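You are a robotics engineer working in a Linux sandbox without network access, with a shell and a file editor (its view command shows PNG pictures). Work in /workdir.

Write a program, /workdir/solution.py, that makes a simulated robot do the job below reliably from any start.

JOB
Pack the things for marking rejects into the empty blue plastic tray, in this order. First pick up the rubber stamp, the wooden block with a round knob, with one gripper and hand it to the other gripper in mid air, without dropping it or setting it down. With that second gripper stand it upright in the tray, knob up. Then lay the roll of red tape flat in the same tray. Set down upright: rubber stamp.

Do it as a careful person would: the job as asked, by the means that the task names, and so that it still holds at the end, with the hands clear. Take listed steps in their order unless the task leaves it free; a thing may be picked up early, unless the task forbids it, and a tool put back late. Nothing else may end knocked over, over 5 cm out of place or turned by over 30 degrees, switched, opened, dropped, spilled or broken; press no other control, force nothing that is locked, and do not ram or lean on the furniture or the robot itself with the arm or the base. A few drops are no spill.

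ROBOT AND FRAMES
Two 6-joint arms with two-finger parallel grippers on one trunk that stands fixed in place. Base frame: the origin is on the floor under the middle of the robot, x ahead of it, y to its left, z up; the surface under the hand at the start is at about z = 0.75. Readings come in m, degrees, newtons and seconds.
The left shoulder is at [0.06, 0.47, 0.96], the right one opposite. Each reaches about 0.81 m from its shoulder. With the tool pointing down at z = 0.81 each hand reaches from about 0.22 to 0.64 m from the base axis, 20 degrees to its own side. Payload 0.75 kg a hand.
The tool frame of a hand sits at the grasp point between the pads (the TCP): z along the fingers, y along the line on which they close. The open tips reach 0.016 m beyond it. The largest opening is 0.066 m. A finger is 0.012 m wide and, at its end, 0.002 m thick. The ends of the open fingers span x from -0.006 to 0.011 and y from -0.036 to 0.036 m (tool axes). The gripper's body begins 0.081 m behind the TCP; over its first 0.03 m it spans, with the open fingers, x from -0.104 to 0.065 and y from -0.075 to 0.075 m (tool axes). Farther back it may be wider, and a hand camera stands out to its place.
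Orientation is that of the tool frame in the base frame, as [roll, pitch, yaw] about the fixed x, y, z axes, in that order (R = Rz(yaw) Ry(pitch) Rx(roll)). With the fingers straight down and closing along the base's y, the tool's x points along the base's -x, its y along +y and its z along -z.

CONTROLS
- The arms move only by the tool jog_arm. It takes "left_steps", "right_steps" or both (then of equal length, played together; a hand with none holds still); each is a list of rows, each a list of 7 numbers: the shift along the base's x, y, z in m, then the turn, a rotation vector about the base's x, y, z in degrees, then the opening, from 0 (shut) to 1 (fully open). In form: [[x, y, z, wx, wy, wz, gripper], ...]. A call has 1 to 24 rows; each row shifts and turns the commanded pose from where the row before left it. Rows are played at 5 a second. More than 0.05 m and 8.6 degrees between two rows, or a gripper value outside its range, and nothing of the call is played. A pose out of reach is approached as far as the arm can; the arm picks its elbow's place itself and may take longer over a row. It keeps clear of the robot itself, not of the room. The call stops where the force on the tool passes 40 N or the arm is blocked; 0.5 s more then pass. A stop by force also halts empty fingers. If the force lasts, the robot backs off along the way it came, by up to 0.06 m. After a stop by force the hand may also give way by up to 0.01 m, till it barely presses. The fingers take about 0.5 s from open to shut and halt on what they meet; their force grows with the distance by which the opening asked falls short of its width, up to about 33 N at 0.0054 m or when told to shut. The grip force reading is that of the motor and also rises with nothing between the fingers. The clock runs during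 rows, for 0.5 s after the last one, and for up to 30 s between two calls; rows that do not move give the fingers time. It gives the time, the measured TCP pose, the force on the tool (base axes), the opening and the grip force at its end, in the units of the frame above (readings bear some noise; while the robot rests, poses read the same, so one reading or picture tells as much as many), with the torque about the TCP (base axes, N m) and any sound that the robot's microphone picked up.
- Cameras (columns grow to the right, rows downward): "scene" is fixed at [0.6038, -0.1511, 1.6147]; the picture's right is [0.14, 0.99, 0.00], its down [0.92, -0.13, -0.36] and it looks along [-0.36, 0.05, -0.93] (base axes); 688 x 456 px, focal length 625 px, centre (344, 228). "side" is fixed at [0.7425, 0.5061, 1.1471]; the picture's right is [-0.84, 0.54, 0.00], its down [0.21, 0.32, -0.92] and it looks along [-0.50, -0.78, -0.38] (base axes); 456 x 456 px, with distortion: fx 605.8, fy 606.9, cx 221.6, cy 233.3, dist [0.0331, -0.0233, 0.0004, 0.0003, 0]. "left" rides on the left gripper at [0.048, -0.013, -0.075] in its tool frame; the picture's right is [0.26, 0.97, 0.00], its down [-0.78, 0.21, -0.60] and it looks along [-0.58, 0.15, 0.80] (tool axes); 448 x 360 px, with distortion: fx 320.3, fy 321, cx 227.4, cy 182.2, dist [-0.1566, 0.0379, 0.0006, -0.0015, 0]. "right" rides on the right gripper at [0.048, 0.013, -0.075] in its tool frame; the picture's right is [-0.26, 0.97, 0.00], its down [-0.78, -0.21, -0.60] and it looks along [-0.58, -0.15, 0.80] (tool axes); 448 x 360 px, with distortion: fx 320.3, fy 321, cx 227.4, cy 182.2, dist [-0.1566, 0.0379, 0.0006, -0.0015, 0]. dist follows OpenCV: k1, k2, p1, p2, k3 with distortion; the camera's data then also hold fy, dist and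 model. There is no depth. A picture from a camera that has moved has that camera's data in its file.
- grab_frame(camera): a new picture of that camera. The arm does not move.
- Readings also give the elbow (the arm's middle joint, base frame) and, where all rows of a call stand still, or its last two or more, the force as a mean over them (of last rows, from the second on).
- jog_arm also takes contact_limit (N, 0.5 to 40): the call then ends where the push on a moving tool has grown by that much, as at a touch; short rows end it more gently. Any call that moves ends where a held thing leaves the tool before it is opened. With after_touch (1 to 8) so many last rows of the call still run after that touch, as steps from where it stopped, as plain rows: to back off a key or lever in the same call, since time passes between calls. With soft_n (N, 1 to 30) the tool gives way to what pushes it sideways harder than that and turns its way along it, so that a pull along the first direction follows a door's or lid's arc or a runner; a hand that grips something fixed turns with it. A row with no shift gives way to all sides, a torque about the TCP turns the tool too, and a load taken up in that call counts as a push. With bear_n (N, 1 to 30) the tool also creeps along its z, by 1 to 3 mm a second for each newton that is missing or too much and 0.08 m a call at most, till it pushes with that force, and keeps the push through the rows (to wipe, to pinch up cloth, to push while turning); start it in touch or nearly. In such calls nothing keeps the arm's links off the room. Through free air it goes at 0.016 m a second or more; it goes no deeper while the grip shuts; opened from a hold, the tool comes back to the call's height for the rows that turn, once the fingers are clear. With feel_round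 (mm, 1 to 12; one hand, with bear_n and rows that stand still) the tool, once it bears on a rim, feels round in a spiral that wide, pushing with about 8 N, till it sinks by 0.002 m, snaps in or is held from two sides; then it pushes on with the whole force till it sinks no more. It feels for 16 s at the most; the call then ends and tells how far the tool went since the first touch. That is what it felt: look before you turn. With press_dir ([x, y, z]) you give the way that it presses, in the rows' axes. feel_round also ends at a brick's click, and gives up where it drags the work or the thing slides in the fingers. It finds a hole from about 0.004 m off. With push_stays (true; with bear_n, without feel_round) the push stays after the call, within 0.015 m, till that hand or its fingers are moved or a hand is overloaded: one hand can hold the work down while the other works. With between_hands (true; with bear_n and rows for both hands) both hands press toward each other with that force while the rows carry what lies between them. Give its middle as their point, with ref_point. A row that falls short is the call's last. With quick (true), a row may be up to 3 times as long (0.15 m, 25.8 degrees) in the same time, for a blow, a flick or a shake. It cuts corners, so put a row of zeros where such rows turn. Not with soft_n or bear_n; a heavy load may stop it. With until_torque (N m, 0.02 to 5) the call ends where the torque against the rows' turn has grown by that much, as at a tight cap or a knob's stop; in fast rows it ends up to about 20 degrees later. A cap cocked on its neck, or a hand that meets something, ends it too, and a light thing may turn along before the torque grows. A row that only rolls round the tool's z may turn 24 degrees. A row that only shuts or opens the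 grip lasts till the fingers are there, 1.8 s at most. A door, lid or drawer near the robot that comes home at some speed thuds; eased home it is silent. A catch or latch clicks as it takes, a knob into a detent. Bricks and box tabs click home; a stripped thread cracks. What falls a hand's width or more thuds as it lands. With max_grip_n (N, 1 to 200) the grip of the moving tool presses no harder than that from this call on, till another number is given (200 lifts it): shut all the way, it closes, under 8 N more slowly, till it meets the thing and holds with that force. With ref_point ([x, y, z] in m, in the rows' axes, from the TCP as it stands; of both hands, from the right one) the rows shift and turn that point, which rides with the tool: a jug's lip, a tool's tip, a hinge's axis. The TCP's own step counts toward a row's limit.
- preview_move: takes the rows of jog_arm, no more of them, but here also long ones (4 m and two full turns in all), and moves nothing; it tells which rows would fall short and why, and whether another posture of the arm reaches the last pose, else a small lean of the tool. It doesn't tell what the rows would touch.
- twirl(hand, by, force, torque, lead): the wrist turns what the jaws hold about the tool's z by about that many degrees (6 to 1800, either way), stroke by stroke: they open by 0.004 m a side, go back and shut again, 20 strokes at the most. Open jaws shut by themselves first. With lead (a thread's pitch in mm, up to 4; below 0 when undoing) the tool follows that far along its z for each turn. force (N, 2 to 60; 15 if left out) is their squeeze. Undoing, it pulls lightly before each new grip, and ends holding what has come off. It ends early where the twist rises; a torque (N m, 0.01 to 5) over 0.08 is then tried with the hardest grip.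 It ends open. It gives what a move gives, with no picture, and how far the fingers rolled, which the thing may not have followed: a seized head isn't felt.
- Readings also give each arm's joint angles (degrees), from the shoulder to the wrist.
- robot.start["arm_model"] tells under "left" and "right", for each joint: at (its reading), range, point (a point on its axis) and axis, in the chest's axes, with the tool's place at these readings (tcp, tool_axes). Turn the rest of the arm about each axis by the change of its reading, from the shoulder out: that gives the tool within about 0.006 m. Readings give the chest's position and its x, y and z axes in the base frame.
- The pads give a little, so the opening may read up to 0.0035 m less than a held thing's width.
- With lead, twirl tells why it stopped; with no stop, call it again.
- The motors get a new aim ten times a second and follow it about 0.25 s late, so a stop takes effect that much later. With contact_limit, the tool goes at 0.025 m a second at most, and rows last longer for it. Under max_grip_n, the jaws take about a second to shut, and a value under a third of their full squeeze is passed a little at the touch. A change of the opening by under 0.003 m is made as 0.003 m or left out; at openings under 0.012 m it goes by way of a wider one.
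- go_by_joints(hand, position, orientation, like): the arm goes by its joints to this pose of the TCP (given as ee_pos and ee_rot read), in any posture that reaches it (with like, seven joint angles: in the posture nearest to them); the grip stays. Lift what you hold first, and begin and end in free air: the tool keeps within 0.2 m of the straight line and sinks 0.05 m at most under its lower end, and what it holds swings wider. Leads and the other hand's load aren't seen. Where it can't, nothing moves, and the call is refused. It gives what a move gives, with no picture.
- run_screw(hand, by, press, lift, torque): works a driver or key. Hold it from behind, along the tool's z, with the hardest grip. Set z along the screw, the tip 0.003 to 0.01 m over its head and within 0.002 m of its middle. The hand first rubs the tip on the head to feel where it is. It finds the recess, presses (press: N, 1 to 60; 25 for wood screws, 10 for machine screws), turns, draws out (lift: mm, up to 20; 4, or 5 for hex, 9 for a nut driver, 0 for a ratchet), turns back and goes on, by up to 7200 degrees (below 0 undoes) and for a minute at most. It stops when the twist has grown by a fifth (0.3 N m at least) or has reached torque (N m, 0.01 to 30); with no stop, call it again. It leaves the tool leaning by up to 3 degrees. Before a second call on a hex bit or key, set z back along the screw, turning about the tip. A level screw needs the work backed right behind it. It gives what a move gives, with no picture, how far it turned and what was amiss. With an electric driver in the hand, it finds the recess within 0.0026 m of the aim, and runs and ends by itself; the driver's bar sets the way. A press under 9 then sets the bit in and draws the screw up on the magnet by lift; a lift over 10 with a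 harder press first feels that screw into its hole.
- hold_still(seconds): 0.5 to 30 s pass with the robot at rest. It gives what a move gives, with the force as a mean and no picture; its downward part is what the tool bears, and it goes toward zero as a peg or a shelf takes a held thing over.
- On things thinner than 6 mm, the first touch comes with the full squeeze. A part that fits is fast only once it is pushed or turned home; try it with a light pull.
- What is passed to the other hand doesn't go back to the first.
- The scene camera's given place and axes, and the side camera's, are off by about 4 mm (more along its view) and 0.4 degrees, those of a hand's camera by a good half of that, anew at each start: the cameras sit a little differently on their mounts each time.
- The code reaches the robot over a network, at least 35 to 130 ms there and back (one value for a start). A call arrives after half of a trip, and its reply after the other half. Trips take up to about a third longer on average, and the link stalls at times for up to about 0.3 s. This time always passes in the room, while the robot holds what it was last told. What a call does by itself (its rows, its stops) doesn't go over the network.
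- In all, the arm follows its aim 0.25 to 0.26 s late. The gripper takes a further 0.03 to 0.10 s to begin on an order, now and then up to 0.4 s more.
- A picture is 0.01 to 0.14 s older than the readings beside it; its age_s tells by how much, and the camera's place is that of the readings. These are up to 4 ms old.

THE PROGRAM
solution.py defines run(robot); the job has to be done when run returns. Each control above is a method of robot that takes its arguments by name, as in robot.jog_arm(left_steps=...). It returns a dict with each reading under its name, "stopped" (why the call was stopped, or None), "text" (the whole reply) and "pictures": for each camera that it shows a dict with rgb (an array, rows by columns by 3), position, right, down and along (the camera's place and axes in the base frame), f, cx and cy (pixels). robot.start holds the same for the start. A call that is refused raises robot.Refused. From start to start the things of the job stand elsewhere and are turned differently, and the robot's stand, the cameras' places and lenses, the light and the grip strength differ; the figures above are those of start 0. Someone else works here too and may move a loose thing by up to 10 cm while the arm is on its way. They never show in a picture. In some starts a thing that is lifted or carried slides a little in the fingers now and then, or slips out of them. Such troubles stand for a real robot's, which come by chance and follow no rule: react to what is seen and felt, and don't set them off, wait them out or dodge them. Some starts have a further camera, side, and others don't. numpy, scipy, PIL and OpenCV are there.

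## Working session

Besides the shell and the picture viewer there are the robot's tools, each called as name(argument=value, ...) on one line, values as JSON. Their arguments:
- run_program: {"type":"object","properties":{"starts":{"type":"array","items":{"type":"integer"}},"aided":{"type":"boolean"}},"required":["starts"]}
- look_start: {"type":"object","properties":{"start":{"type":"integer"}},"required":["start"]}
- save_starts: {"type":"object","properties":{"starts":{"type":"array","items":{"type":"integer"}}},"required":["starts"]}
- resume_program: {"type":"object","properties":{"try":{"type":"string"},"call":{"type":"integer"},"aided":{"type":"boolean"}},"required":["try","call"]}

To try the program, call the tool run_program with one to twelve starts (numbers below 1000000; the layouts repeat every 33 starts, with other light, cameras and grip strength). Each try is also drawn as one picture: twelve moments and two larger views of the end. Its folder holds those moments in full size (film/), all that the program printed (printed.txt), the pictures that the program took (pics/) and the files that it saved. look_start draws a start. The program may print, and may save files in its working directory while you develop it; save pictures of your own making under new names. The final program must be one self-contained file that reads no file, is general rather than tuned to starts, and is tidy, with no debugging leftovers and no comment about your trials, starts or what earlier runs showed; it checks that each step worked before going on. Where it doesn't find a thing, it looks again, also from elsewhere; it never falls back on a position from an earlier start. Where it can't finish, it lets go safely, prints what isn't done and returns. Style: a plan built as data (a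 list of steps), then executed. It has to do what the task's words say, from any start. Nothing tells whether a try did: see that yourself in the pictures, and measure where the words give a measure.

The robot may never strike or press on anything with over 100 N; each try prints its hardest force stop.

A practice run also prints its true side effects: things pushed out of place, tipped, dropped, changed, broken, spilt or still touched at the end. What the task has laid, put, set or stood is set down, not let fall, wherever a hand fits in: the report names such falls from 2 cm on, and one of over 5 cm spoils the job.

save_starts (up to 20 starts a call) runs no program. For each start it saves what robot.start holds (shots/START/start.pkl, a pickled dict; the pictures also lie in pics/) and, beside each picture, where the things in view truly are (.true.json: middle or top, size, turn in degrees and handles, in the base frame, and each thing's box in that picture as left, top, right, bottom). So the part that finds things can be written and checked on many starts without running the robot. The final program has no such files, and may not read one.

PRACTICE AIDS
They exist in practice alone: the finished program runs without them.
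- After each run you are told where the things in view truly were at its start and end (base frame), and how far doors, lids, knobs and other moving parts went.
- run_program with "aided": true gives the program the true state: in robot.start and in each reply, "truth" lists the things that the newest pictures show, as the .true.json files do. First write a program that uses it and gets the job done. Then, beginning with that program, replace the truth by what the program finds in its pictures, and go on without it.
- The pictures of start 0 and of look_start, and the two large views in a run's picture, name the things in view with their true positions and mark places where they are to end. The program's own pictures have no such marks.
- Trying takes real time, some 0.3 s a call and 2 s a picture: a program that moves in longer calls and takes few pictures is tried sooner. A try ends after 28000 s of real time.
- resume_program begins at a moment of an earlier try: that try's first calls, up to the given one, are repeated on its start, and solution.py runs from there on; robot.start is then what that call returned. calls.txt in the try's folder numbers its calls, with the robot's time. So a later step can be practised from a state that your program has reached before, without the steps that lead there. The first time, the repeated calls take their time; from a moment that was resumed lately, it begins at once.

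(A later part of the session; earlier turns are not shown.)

run_program(starts=[790156,222979,245257,208604,79060,88850,915477,217711,755243,606981,975772,474558])

```text
start 790156: the program ran to its end; ended at 264 s after 174 calls; force stops 0; side effects: none; picture: runs/028_start790156/film.png
truly, at the start (base frame, m): rubber stamp middle [0.509, -0.226, 0.789], turned -138.0 degrees; finished goods tray middle [0.517, -0.064, 0.765], turned -135.0 degrees; insulating tape middle [0.397, -0.238, 0.759], turned -119.0 degrees; flux cleaner spray trigger middle [0.594, -0.296, 0.93], turned to -0.0 degrees (shut 0.0, open 20.0); lot card middle [0.375, -0.148, 0.75], turned -135.0 degrees; flux cleaner spray middle [0.573, -0.318, 0.862], turned -135.0 degrees; soldering station plug middle [0.424, -0.028, 0.668], turned -135.0 degrees; battery tester switch middle [0.602, 0.064, 0.789], turned to -24.0 degrees (shut -24.0, open 24.0); ink pad middle [0.452, -0.396, 0.758], turned -135.0 degrees; scouring sponge middle [0.29, -0.262, 0.766]; battery tester cord middle [0.668, -0.024, 0.758]; battery tester middle [0.675, 0.123, 0.773], turned -120.0 degrees; battery tester spring contact middle [0.695, 0.109, 0.79], slid to -0.0 (shut 0.0, open 0.006); battery tester plug middle [0.695, -0.186, 0.764], turned -135.0 degrees
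truly, at the end (base frame, m): rubber stamp middle [0.532, -0.037, 0.791], turned -33.0 degrees; finished goods tray middle [0.518, -0.063, 0.765], turned -135.0 degrees; insulating tape middle [0.541, -0.11, 0.762], turned -61.0 degrees; scouring sponge middle [0.29, -0.262, 0.766]; flux cleaner spray trigger middle [0.594, -0.296, 0.93], turned to -0.0 degrees (shut 0.0, open 20.0); ink pad middle [0.452, -0.396, 0.758], turned -135.0 degrees; flux cleaner spray middle [0.573, -0.318, 0.862], turned -135.0 degrees; lot card middle [0.375, -0.148, 0.75], turned -135.0 degrees
truly, parts that move: flux cleaner spray trigger turns from 0 (shut) to 20 (open) degrees: -0 at the start, -0 to -0 on the way, -0 at the end; battery tester switch turns from -24 (shut) to 24 (open) degrees: -24 at the start, -24 to -24 on the way, -24 at the end; battery tester spring contact slides from 0 (shut) to 6 (open) mm: -0 at the start, -0 to -0 on the way, -0 at the end
find the things on the bench
pick up the stamp with the right hand
hand the stamp to the left hand
stand the stamp in the tray
pick up the tape
lay the tape in the tray
Done: the stamp stands in the tray and the tape lies beside it.

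start 222979: the program ran to its end; ended at 253 s after 159 calls; force stops 0; side effects: none; picture: runs/028_start222979/film.png
truly, at the start (base frame, m): rubber stamp middle [0.531, -0.163, 0.789], turned 23.0 degrees; finished goods tray middle [0.552, 0.042, 0.765], turned -135.0 degrees; insulating tape middle [0.47, -0.112, 0.759], turned 120.0 degrees; scouring sponge middle [0.325, -0.155, 0.766]; ink pad middle [0.488, -0.29, 0.758], turned -135.0 degrees; flux cleaner spray trigger middle [0.63, -0.19, 0.93], turned to -0.0 degrees (shut 0.0, open 20.0); lot card middle [0.41, -0.042, 0.75], turned -135.0 degrees; flux cleaner spray middle [0.608, -0.212, 0.862], turned -135.0 degrees; soldering station plug middle [0.459, 0.079, 0.668], turned -135.0 degrees; battery tester switch middle [0.637, 0.17, 0.789], turned to -24.0 degrees (shut -24.0, open 24.0); battery tester cord middle [0.704, 0.082, 0.758]; battery tester plug middle [0.731, -0.08, 0.764], turned -135.0 degrees; battery tester middle [0.71, 0.229, 0.773], turned -120.0 degrees
truly, at the end (base frame, m): rubber stamp middle [0.587, 0.025, 0.791], turned 152.0 degrees; finished goods tray middle [0.553, 0.042, 0.765], turned -135.0 degrees; insulating tape middle [0.512, 0.054, 0.762], turned 120.0 degrees; scouring sponge middle [0.325, -0.155, 0.766]; ink pad middle [0.488, -0.29, 0.758], turned -135.0 degrees; flux cleaner spray trigger middle [0.63, -0.19, 0.93], turned to -0.0 degrees (shut 0.0, open 20.0); flux cleaner spray middle [0.608, -0.212, 0.862], turned -135.0 degrees; battery tester switch middle [0.637, 0.17, 0.789], turned to -24.0 degrees (shut -24.0, open 24.0)
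truly, parts that move: flux cleaner spray trigger turns from 0 (shut) to 20 (open) degrees: -0 at the start, -0 to -0 on the way, -0 at the end; battery tester switch turns from -24 (shut) to 24 (open) degrees: -24 at the start, -24 to -24 on the way, -24 at the end; battery tester spring contact slides from 0 (shut) to 6 (open) mm: -0 at the start, -0 to -0 on the way, -0 at the end
find the things on the bench
pick up the stamp with the right hand
hand the stamp to the left hand
stand the stamp in the tray
pick up the tape
lay the tape in the tray
Done: the stamp stands in the tray and the tape lies beside it.

start 245257: the program ran to its end; ended at 286 s after 174 calls; force stops 0; side effects: none; picture: runs/028_start245257/film.png
truly, at the start (base frame, m): rubber stamp middle [0.506, -0.111, 0.789], turned 0.0 degrees; finished goods tray middle [0.552, 0.042, 0.765], turned -135.0 degrees; insulating tape middle [0.443, -0.161, 0.759], turned -138.0 degrees; scouring sponge middle [0.325, -0.156, 0.766]; lot card middle [0.41, -0.042, 0.75], turned -135.0 degrees; flux cleaner spray trigger middle [0.63, -0.19, 0.93], turned to -0.0 degrees (shut 0.0, open 20.0); ink pad middle [0.488, -0.29, 0.758], turned -135.0 degrees; flux cleaner spray middle [0.608, -0.212, 0.862], turned -135.0 degrees; soldering station plug middle [0.459, 0.078, 0.668], turned -135.0 degrees; battery tester switch middle [0.638, 0.17, 0.789], turned to -24.0 degrees (shut -24.0, open 24.0); battery tester plug middle [0.731, -0.08, 0.764], turned -135.0 degrees
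truly, at the end (base frame, m): rubber stamp middle [0.6, 0.022, 0.791], turned 137.0 degrees; finished goods tray middle [0.553, 0.042, 0.765], turned -135.0 degrees; insulating tape middle [0.514, 0.053, 0.762], turned -113.0 degrees; scouring sponge middle [0.325, -0.156, 0.766]; ink pad middle [0.488, -0.29, 0.758], turned -135.0 degrees; flux cleaner spray trigger middle [0.63, -0.19, 0.93], turned to -0.0 degrees (shut 0.0, open 20.0); flux cleaner spray middle [0.608, -0.212, 0.862], turned -135.0 degrees; battery tester switch middle [0.638, 0.17, 0.789], turned to -24.0 degrees (shut -24.0, open 24.0)
truly, parts that move: flux cleaner spray trigger turns from 0 (shut) to 20 (open) degrees: -0 at the start, -0 to -0 on the way, -0 at the end; battery tester switch turns from -24 (shut) to 24 (open) degrees: -24 at the start, -24 to -24 on the way, -24 at the end; battery tester spring contact slides from 0 (shut) to 6 (open) mm: -0 at the start, -0 to -0 on the way, -0 at the end
find the things on the bench
pick up the stamp with the right hand
hand the stamp to the left hand
stand the stamp in the tray
pick up the tape
lay the tape in the tray
Done: the stamp stands in the tray and the tape lies beside it.

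start 208604: the program ran to its end; ended at 259 s after 159 calls; force stops 0; side effects: none; picture: runs/028_start208604/film.png
truly, at the start (base frame, m): rubber stamp middle [0.484, -0.208, 0.789], turned 177.0 degrees; finished goods tray middle [0.537, -0.004, 0.765], turned -46.0 degrees; insulating tape middle [0.436, -0.131, 0.759], turned -132.0 degrees; flux cleaner spray trigger middle [0.594, -0.226, 0.93], turned to -0.0 degrees (shut 0.0, open 20.0); ink pad middle [0.452, -0.325, 0.758], turned -135.0 degrees; flux cleaner spray middle [0.573, -0.247, 0.862], turned -135.0 degrees; scouring sponge middle [0.29, -0.191, 0.766]; lot card middle [0.375, -0.078, 0.75], turned -135.0 degrees; battery tester switch middle [0.602, 0.135, 0.789], turned to -24.0 degrees (shut -24.0, open 24.0); soldering station plug middle [0.424, 0.043, 0.668], turned -135.0 degrees; battery tester plug middle [0.695, -0.116, 0.764], turned -135.0 degrees; battery tester cord middle [0.668, 0.047, 0.758]; battery tester middle [0.675, 0.193, 0.773], turned -120.0 degrees; battery tester spring contact middle [0.695, 0.18, 0.79], slid to -0.0 (shut 0.0, open 0.006)
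truly, at the end (base frame, m): rubber stamp middle [0.571, 0.013, 0.791], turned -64.0 degrees; finished goods tray middle [0.538, -0.004, 0.765], turned -46.0 degrees; insulating tape middle [0.513, -0.03, 0.762], turned -143.0 degrees; scouring sponge middle [0.29, -0.191, 0.766]; ink pad middle [0.452, -0.325, 0.758], turned -135.0 degrees; flux cleaner spray trigger middle [0.594, -0.226, 0.93], turned to -0.0 degrees (shut 0.0, open 20.0); flux cleaner spray middle [0.573, -0.247, 0.862], turned -135.0 degrees; lot card middle [0.375, -0.078, 0.75], turned -135.0 degrees; battery tester switch middle [0.602, 0.135, 0.789], turned to -24.0 degrees (shut -24.0, open 24.0)
truly, parts that move: flux cleaner spray trigger turns from 0 (shut) to 20 (open) degrees: -0 at the start, -0 to -0 on the way, -0 at the end; battery tester switch turns from -24 (shut) to 24 (open) degrees: -24 at the start, -24 to -24 on the way, -24 at the end; battery tester spring contact slides from 0 (shut) to 6 (open) mm: -0 at the start, -0 to -0 on the way, -0 at the end
find the things on the bench
pick up the stamp with the right hand
hand the stamp to the left hand
stand the stamp in the tray
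pick up the tape
lay the tape in the tray
Done: the stamp stands in the tray and the tape lies beside it.

start 79060: the program ran to its end; ended at 239 s after 164 calls; force stops 0; side effects: none; picture: runs/028_start79060/film.png
truly, at the start (base frame, m): rubber stamp middle [0.516, -0.169, 0.789], turned 155.0 degrees; finished goods tray middle [0.505, 0.034, 0.765], turned -125.0 degrees; insulating tape middle [0.406, -0.181, 0.759], turned -105.0 degrees; scouring sponge middle [0.29, -0.191, 0.766]; flux cleaner spray trigger middle [0.594, -0.226, 0.93], turned to -0.0 degrees (shut 0.0, open 20.0); ink pad middle [0.452, -0.325, 0.758], turned -135.0 degrees; flux cleaner spray middle [0.573, -0.247, 0.862], turned -135.0 degrees; lot card middle [0.375, -0.078, 0.75], turned -135.0 degrees; soldering station plug middle [0.424, 0.043, 0.668], turned -135.0 degrees; battery tester plug middle [0.695, -0.115, 0.764], turned -135.0 degrees; battery tester switch middle [0.602, 0.135, 0.789], turned to -24.0 degrees (shut -24.0, open 24.0)
truly, at the end (base frame, m): rubber stamp middle [0.55, 0.022, 0.791], turned -17.0 degrees; finished goods tray middle [0.505, 0.035, 0.765], turned -125.0 degrees; insulating tape middle [0.465, 0.041, 0.762], turned -68.0 degrees; scouring sponge middle [0.29, -0.191, 0.766]; ink pad middle [0.452, -0.325, 0.758], turned -135.0 degrees; flux cleaner spray trigger middle [0.594, -0.226, 0.93], turned to -0.0 degrees (shut 0.0, open 20.0); flux cleaner spray middle [0.573, -0.247, 0.862], turned -135.0 degrees; lot card middle [0.375, -0.078, 0.75], turned -135.0 degrees; battery tester switch middle [0.602, 0.135, 0.789], turned to -24.0 degrees (shut -24.0, open 24.0)
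truly, parts that move: flux cleaner spray trigger turns from 0 (shut) to 20 (open) degrees: -0 at the start, -0 to -0 on the way, -0 at the end; battery tester switch turns from -24 (shut) to 24 (open) degrees: -24 at the start, -24 to -24 on the way, -24 at the end; battery tester spring contact slides from 0 (shut) to 6 (open) mm: -0 at the start, -0 to -0 on the way, -0 at the end
find the things on the bench
pick up the stamp with the right hand
hand the stamp to the left hand
stand the stamp in the tray
pick up the tape
lay the tape in the tray
Done: the stamp stands in the tray and the tape lies beside it.

start 88850: the program ran to its end; ended at 248 s after 162 calls; force stops 0; side effects: none; picture: runs/028_start88850/film.png
truly, at the start (base frame, m): rubber stamp middle [0.598, -0.102, 0.789], turned 41.0 degrees; finished goods tray middle [0.529, 0.036, 0.765], turned 51.0 degrees; insulating tape middle [0.451, -0.14, 0.759], turned 3.0 degrees; flux cleaner spray trigger middle [0.594, -0.226, 0.93], turned to -0.0 degrees (shut 0.0, open 20.0); scouring sponge middle [0.29, -0.191, 0.766]; flux cleaner spray middle [0.573, -0.247, 0.862], turned -135.0 degrees; lot card middle [0.375, -0.078, 0.75], turned -135.0 degrees; ink pad middle [0.452, -0.325, 0.758], turned -135.0 degrees; battery tester switch middle [0.602, 0.135, 0.789], turned to -24.0 degrees (shut -24.0, open 24.0); soldering station plug middle [0.424, 0.043, 0.668], turned -135.0 degrees; battery tester plug middle [0.695, -0.115, 0.764], turned -135.0 degrees
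truly, at the end (base frame, m): rubber stamp middle [0.573, 0.009, 0.791], turned 151.0 degrees; finished goods tray middle [0.529, 0.036, 0.765], turned 51.0 degrees; insulating tape middle [0.488, 0.042, 0.762], turned 17.0 degrees; scouring sponge middle [0.29, -0.191, 0.766]; ink pad middle [0.452, -0.325, 0.758], turned -135.0 degrees; flux cleaner spray trigger middle [0.594, -0.226, 0.93], turned to -0.0 degrees (shut 0.0, open 20.0); flux cleaner spray middle [0.573, -0.247, 0.862], turned -135.0 degrees; lot card middle [0.375, -0.078, 0.75], turned -135.0 degrees; battery tester switch middle [0.602, 0.135, 0.789], turned to -24.0 degrees (shut -24.0, open 24.0)
truly, parts that move: flux cleaner spray trigger turns from 0 (shut) to 20 (open) degrees: -0 at the start, -0 to -0 on the way, -0 at the end; battery tester switch turns from -24 (shut) to 24 (open) degrees: -24 at the start, -24 to -24 on the way, -24 at the end; battery tester spring contact slides from 0 (shut) to 6 (open) mm: -0 at the start, -0 to -0 on the way, -0 at the end
find the things on the bench
pick up the stamp with the right hand
hand the stamp to the left hand
stand the stamp in the tray
pick up the tape
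lay the tape in the tray
Done: the stamp stands in the tray and the tape lies beside it.

start 915477: the program ran to its end; ended at 266 s after 167 calls; force stops 0; side effects: none; picture: runs/028_start915477/film.png
truly, at the start (base frame, m): rubber stamp middle [0.53, -0.197, 0.789], turned -147.0 degrees; finished goods tray middle [0.482, -0.028, 0.765], turned -135.0 degrees; insulating tape middle [0.427, -0.15, 0.759], turned 63.0 degrees; flux cleaner spray trigger middle [0.559, -0.261, 0.93], turned to -0.0 degrees (shut 0.0, open 20.0); flux cleaner spray middle [0.537, -0.283, 0.862], turned -135.0 degrees; ink pad middle [0.417, -0.36, 0.758], turned -135.0 degrees; scouring sponge middle [0.255, -0.226, 0.766]; lot card middle [0.339, -0.113, 0.75], turned -135.0 degrees; battery tester plug middle [0.66, -0.151, 0.764], turned -135.0 degrees; soldering station plug middle [0.388, 0.008, 0.668], turned -135.0 degrees; battery tester switch middle [0.567, 0.099, 0.789], turned to -24.0 degrees (shut -24.0, open 24.0)
truly, at the end (base frame, m): rubber stamp middle [0.522, -0.057, 0.791], turned -36.0 degrees; finished goods tray middle [0.482, -0.028, 0.765], turned -135.0 degrees; insulating tape middle [0.449, -0.003, 0.762], turned 61.0 degrees; scouring sponge middle [0.255, -0.226, 0.766]; flux cleaner spray trigger middle [0.559, -0.261, 0.93], turned to -0.0 degrees (shut 0.0, open 20.0); ink pad middle [0.417, -0.36, 0.758], turned -135.0 degrees; flux cleaner spray middle [0.537, -0.283, 0.862], turned -135.0 degrees; lot card middle [0.339, -0.113, 0.75], turned -135.0 degrees; battery tester switch middle [0.567, 0.099, 0.789], turned to -24.0 degrees (shut -24.0, open 24.0)
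truly, parts that move: flux cleaner spray trigger turns from 0 (shut) to 20 (open) degrees: -0 at the start, -0 to -0 on the way, -0 at the end; battery tester switch turns from -24 (shut) to 24 (open) degrees: -24 at the start, -24 to -24 on the way, -24 at the end; battery tester spring contact slides from 0 (shut) to 6 (open) mm: -0 at the start, -0 to -0 on the way, -0 at the end
find the things on the bench
pick up the stamp with the right hand
hand the stamp to the left hand
stand the stamp in the tray
pick up the tape
lay the tape in the tray
Done: the stamp stands in the tray and the tape lies beside it.

start 217711: the program ran to its end; ended at 270 s after 178 calls; force stops 0; side effects: none; picture: runs/028_start217711/film.png
truly, at the start (base frame, m): rubber stamp middle [0.555, -0.111, 0.789], turned -25.0 degrees; finished goods tray middle [0.545, 0.068, 0.765], turned -133.0 degrees; insulating tape middle [0.428, -0.128, 0.759], turned -135.0 degrees; scouring sponge middle [0.325, -0.155, 0.766]; lot card middle [0.41, -0.042, 0.75], turned -135.0 degrees; flux cleaner spray trigger middle [0.63, -0.19, 0.93], turned to -0.0 degrees (shut 0.0, open 20.0); battery tester switch middle [0.637, 0.17, 0.789], turned to -24.0 degrees (shut -24.0, open 24.0); soldering station plug middle [0.459, 0.079, 0.668], turned -135.0 degrees; flux cleaner spray middle [0.608, -0.212, 0.862], turned -135.0 degrees; ink pad middle [0.488, -0.29, 0.758], turned -135.0 degrees; battery tester middle [0.71, 0.229, 0.773], turned -120.0 degrees; battery tester cord middle [0.704, 0.083, 0.759]; battery tester spring contact middle [0.731, 0.216, 0.79], slid to -0.0 (shut 0.0, open 0.006)
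truly, at the end (base frame, m): rubber stamp middle [0.589, 0.048, 0.791], turned 159.0 degrees; finished goods tray middle [0.546, 0.069, 0.765], turned -133.0 degrees; insulating tape middle [0.498, 0.084, 0.762], turned -102.0 degrees; scouring sponge middle [0.325, -0.155, 0.766]; ink pad middle [0.488, -0.29, 0.758], turned -135.0 degrees; flux cleaner spray trigger middle [0.63, -0.19, 0.93], turned to -0.0 degrees (shut 0.0, open 20.0); flux cleaner spray middle [0.608, -0.212, 0.862], turned -135.0 degrees; battery tester switch middle [0.637, 0.17, 0.789], turned to -24.0 degrees (shut -24.0, open 24.0)
truly, parts that move: flux cleaner spray trigger turns from 0 (shut) to 20 (open) degrees: -0 at the start, -0 to -0 on the way, -0 at the end; battery tester switch turns from -24 (shut) to 24 (open) degrees: -24 at the start, -24 to -24 on the way, -24 at the end; battery tester spring contact slides from 0 (shut) to 6 (open) mm: -0 at the start, -0 to -0 on the way, -0 at the end
find the things on the bench
pick up the stamp with the right hand
hand the stamp to the left hand
stand the stamp in the tray
pick up the tape
lay the tape in the tray
Done: the stamp stands in the tray and the tape lies beside it.

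start 755243: the program ran to its end; ended at 282 s after 184 calls; force stops 0; side effects: none; picture: runs/028_start755243/film.png
truly, at the start (base frame, m): rubber stamp middle [0.519, -0.199, 0.789], turned 81.0 degrees; finished goods tray middle [0.479, 0.014, 0.765], turned -138.0 degrees; insulating tape middle [0.424, -0.156, 0.759], turned -135.0 degrees; flux cleaner spray trigger middle [0.594, -0.226, 0.93], turned to -0.0 degrees (shut 0.0, open 20.0); flux cleaner spray middle [0.573, -0.247, 0.862], turned -135.0 degrees; ink pad middle [0.452, -0.325, 0.758], turned -135.0 degrees; scouring sponge middle [0.29, -0.191, 0.766]; lot card middle [0.375, -0.078, 0.75], turned -135.0 degrees; battery tester switch middle [0.602, 0.135, 0.789], turned to -24.0 degrees (shut -24.0, open 24.0); battery tester plug middle [0.695, -0.116, 0.764], turned -135.0 degrees; battery tester cord middle [0.669, 0.047, 0.757]; battery tester middle [0.675, 0.193, 0.773], turned -120.0 degrees; battery tester spring contact middle [0.695, 0.18, 0.79], slid to -0.0 (shut 0.0, open 0.006)
truly, at the end (base frame, m): rubber stamp middle [0.53, -0.009, 0.791], turned -35.0 degrees; finished goods tray middle [0.479, 0.013, 0.765], turned -138.0 degrees; insulating tape middle [0.455, 0.03, 0.762], turned -107.0 degrees; scouring sponge middle [0.29, -0.191, 0.766]; ink pad middle [0.452, -0.325, 0.758], turned -135.0 degrees; flux cleaner spray trigger middle [0.594, -0.226, 0.93], turned to -0.0 degrees (shut 0.0, open 20.0); flux cleaner spray middle [0.573, -0.247, 0.862], turned -135.0 degrees; battery tester switch middle [0.602, 0.135, 0.789], turned to -24.0 degrees (shut -24.0, open 24.0); lot card middle [0.375, -0.078, 0.75], turned -135.0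 degrees
truly, parts that move: flux cleaner spray trigger turns from 0 (shut) to 20 (open) degrees: -0 at the start, -0 to -0 on the way, -0 at the end; battery tester switch turns from -24 (shut) to 24 (open) degrees: -24 at the start, -24 to -24 on the way, -24 at the end; battery tester spring contact slides from 0 (shut) to 6 (open) mm: -0 at the start, -0 to -0 on the way, -0 at the end
find the things on the bench
pick up the stamp with the right hand
hand the stamp to the left hand
stand the stamp in the tray
pick up the tape
lay the tape in the tray
Done: the stamp stands in the tray and the tape lies beside it.

start 606981: the program ran to its end; ended at 315 s after 203 calls; force stops 0; side effects: none; picture: runs/028_start606981/film.png
truly, at the start (base frame, m): rubber stamp middle [0.566, -0.168, 0.789], turned -92.0 degrees; finished goods tray middle [0.476, 0.004, 0.765], turned 44.0 degrees; insulating tape middle [0.389, -0.191, 0.759], turned -135.0 degrees; flux cleaner spray trigger middle [0.559, -0.261, 0.93], turned to -0.0 degrees (shut 0.0, open 20.0); flux cleaner spray middle [0.537, -0.283, 0.862], turned -135.0 degrees; scouring sponge middle [0.255, -0.226, 0.766]; lot card middle [0.339, -0.113, 0.75], turned -135.0 degrees; ink pad middle [0.417, -0.36, 0.758], turned -135.0 degrees; battery tester switch middle [0.567, 0.1, 0.789], turned to -24.0 degrees (shut -24.0, open 24.0); soldering station plug middle [0.388, 0.008, 0.668], turned -135.0 degrees; battery tester plug middle [0.66, -0.151, 0.764], turned -135.0 degrees; battery tester middle [0.64, 0.158, 0.773], turned -120.0 degrees; battery tester spring contact middle [0.66, 0.145, 0.79], slid to -0.0 (shut 0.0, open 0.006); battery tester cord middle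 [0.633, 0.012, 0.758]
truly, at the end (base frame, m): rubber stamp middle [0.518, -0.021, 0.791], turned 141.0 degrees; finished goods tray middle [0.476, 0.004, 0.765], turned 44.0 degrees; insulating tape middle [0.453, 0.023, 0.762], turned -88.0 degrees; flux cleaner spray trigger middle [0.559, -0.261, 0.93], turned to -0.0 degrees (shut 0.0, open 20.0); scouring sponge middle [0.255, -0.226, 0.766]; ink pad middle [0.417, -0.36, 0.758], turned -135.0 degrees; flux cleaner spray middle [0.537, -0.283, 0.862], turned -135.0 degrees; lot card middle [0.339, -0.113, 0.75], turned -135.0 degrees; battery tester switch middle [0.567, 0.1, 0.789], turned to -24.0 degrees (shut -24.0, open 24.0)
truly, parts that move: flux cleaner spray trigger turns from 0 (shut) to 20 (open) degrees: -0 at the start, -0 to -0 on the way, -0 at the end; battery tester switch turns from -24 (shut) to 24 (open) degrees: -24 at the start, -24 to -24 on the way, -24 at the end; battery tester spring contact slides from 0 (shut) to 6 (open) mm: -0 at the start, -0 to -0 on the way, -0 at the end
find the things on the bench
pick up the stamp with the right hand
hand the stamp to the left hand
stand the stamp in the tray
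pick up the tape
  setback: the tape is not where it was
find the things on the bench
pick up the tape
lay the tape in the tray
Done: the stamp stands in the tray and the tape lies beside it.

start 975772: the program ran to its end; ended at 274 s after 173 calls; force stops 0; side effects: none; picture: runs/028_start975772/film.png
truly, at the start (base frame, m): rubber stamp middle [0.562, -0.102, 0.789], turned -16.0 degrees; finished goods tray middle [0.548, 0.088, 0.765], turned 51.0 degrees; insulating tape middle [0.447, -0.14, 0.759], turned -33.0 degrees; scouring sponge middle [0.325, -0.155, 0.766]; flux cleaner spray trigger middle [0.63, -0.19, 0.93], turned to -0.0 degrees (shut 0.0, open 20.0); lot card middle [0.41, -0.042, 0.75], turned -135.0 degrees; flux cleaner spray middle [0.608, -0.212, 0.862], turned -135.0 degrees; ink pad middle [0.488, -0.29, 0.758], turned -135.0 degrees; soldering station plug middle [0.459, 0.079, 0.668], turned -135.0 degrees; battery tester switch middle [0.637, 0.17, 0.789], turned to -24.0 degrees (shut -24.0, open 24.0); battery tester cord middle [0.703, 0.083, 0.758]
truly, at the end (base frame, m): rubber stamp middle [0.59, 0.063, 0.791], turned 156.0 degrees; finished goods tray middle [0.548, 0.087, 0.765], turned 51.0 degrees; insulating tape middle [0.52, 0.066, 0.762], turned -39.0 degrees; scouring sponge middle [0.325, -0.155, 0.766]; ink pad middle [0.488, -0.29, 0.758], turned -135.0 degrees; flux cleaner spray trigger middle [0.63, -0.19, 0.93], turned to -0.0 degrees (shut 0.0, open 20.0); flux cleaner spray middle [0.608, -0.212, 0.862], turned -135.0 degrees; battery tester switch middle [0.637, 0.17, 0.789], turned to -24.0 degrees (shut -24.0, open 24.0)
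truly, parts that move: flux cleaner spray trigger turns from 0 (shut) to 20 (open) degrees: -0 at the start, -0 to -0 on the way, -0 at the end; battery tester switch turns from -24 (shut) to 24 (open) degrees: -24 at the start, -24 to -24 on the way, -24 at the end; battery tester spring contact slides from 0 (shut) to 6 (open) mm: -0 at the start, -0 to -0 on the way, -0 at the end
find the things on the bench
pick up the stamp with the right hand
hand the stamp to the left hand
stand the stamp in the tray
pick up the tape
lay the tape in the tray
Done: the stamp stands in the tray and the tape lies beside it.

start 474558: the program ran to its end; ended at 247 s after 161 calls; force stops 0; side effects: none; picture: runs/028_start474558/film.png
truly, at the start (base frame, m): rubber stamp middle [0.514, -0.194, 0.789], turned -17.0 degrees; finished goods tray middle [0.517, 0.007, 0.765], turned -135.0 degrees; insulating tape middle [0.376, -0.236, 0.759], turned 46.0 degrees; flux cleaner spray trigger middle [0.594, -0.226, 0.93], turned to -0.0 degrees (shut 0.0, open 20.0); flux cleaner spray middle [0.573, -0.247, 0.862], turned -135.0 degrees; ink pad middle [0.452, -0.325, 0.758], turned -135.0 degrees; scouring sponge middle [0.29, -0.191, 0.766]; lot card middle [0.375, -0.078, 0.75], turned -135.0 degrees; soldering station plug middle [0.424, 0.043, 0.668], turned -135.0 degrees; battery tester switch middle [0.602, 0.135, 0.789], turned to -24.0 degrees (shut -24.0, open 24.0); battery tester plug middle [0.695, -0.116, 0.764], turned -135.0 degrees
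truly, at the end (base frame, m): rubber stamp middle [0.562, -0.011, 0.791], turned 151.0 degrees; finished goods tray middle [0.517, 0.007, 0.765], turned -135.0 degrees; insulating tape middle [0.481, 0.019, 0.762], turned 110.0 degrees; scouring sponge middle [0.29, -0.191, 0.766]; ink pad middle [0.452, -0.325, 0.758], turned -135.0 degrees; flux cleaner spray trigger middle [0.594, -0.226, 0.93], turned to -0.0 degrees (shut 0.0, open 20.0); flux cleaner spray middle [0.573, -0.247, 0.862], turned -135.0 degrees; lot card middle [0.375, -0.078, 0.75], turned -135.0 degrees; battery tester switch middle [0.602, 0.135, 0.789], turned to -24.0 degrees (shut -24.0, open 24.0)
truly, parts that move: flux cleaner spray trigger turns from 0 (shut) to 20 (open) degrees: -0 at the start, -0 to -0 on the way, -0 at the end; battery tester switch turns from -24 (shut) to 24 (open) degrees: -24 at the start, -24 to -24 on the way, -24 at the end; battery tester spring contact slides from 0 (shut) to 6 (open) mm: -0 at the start, -0 to -0 on the way, -0 at the end
find the things on the bench
pick up the stamp with the right hand
hand the stamp to the left hand
stand the stamp in the tray
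pick up the tape
lay the tape in the tray
Done: the stamp stands in the tray and the tape lies beside it.
```

```bash
cd /workdir && md5sum solution.py dev/clean_028.py && ls runs | tail -15
```

```text
20486f2a231075f0bfb9d6657acf2bfc  solution.py
20486f2a231075f0bfb9d6657acf2bfc  dev/clean_028.py
027_start828674
027_start880109
027_start890576
028_start208604
028_start217711
028_start222979
028_start245257
028_start474558
028_start606981
028_start755243
028_start790156
028_start79060
028_start88850
028_start915477
028_start975772
```

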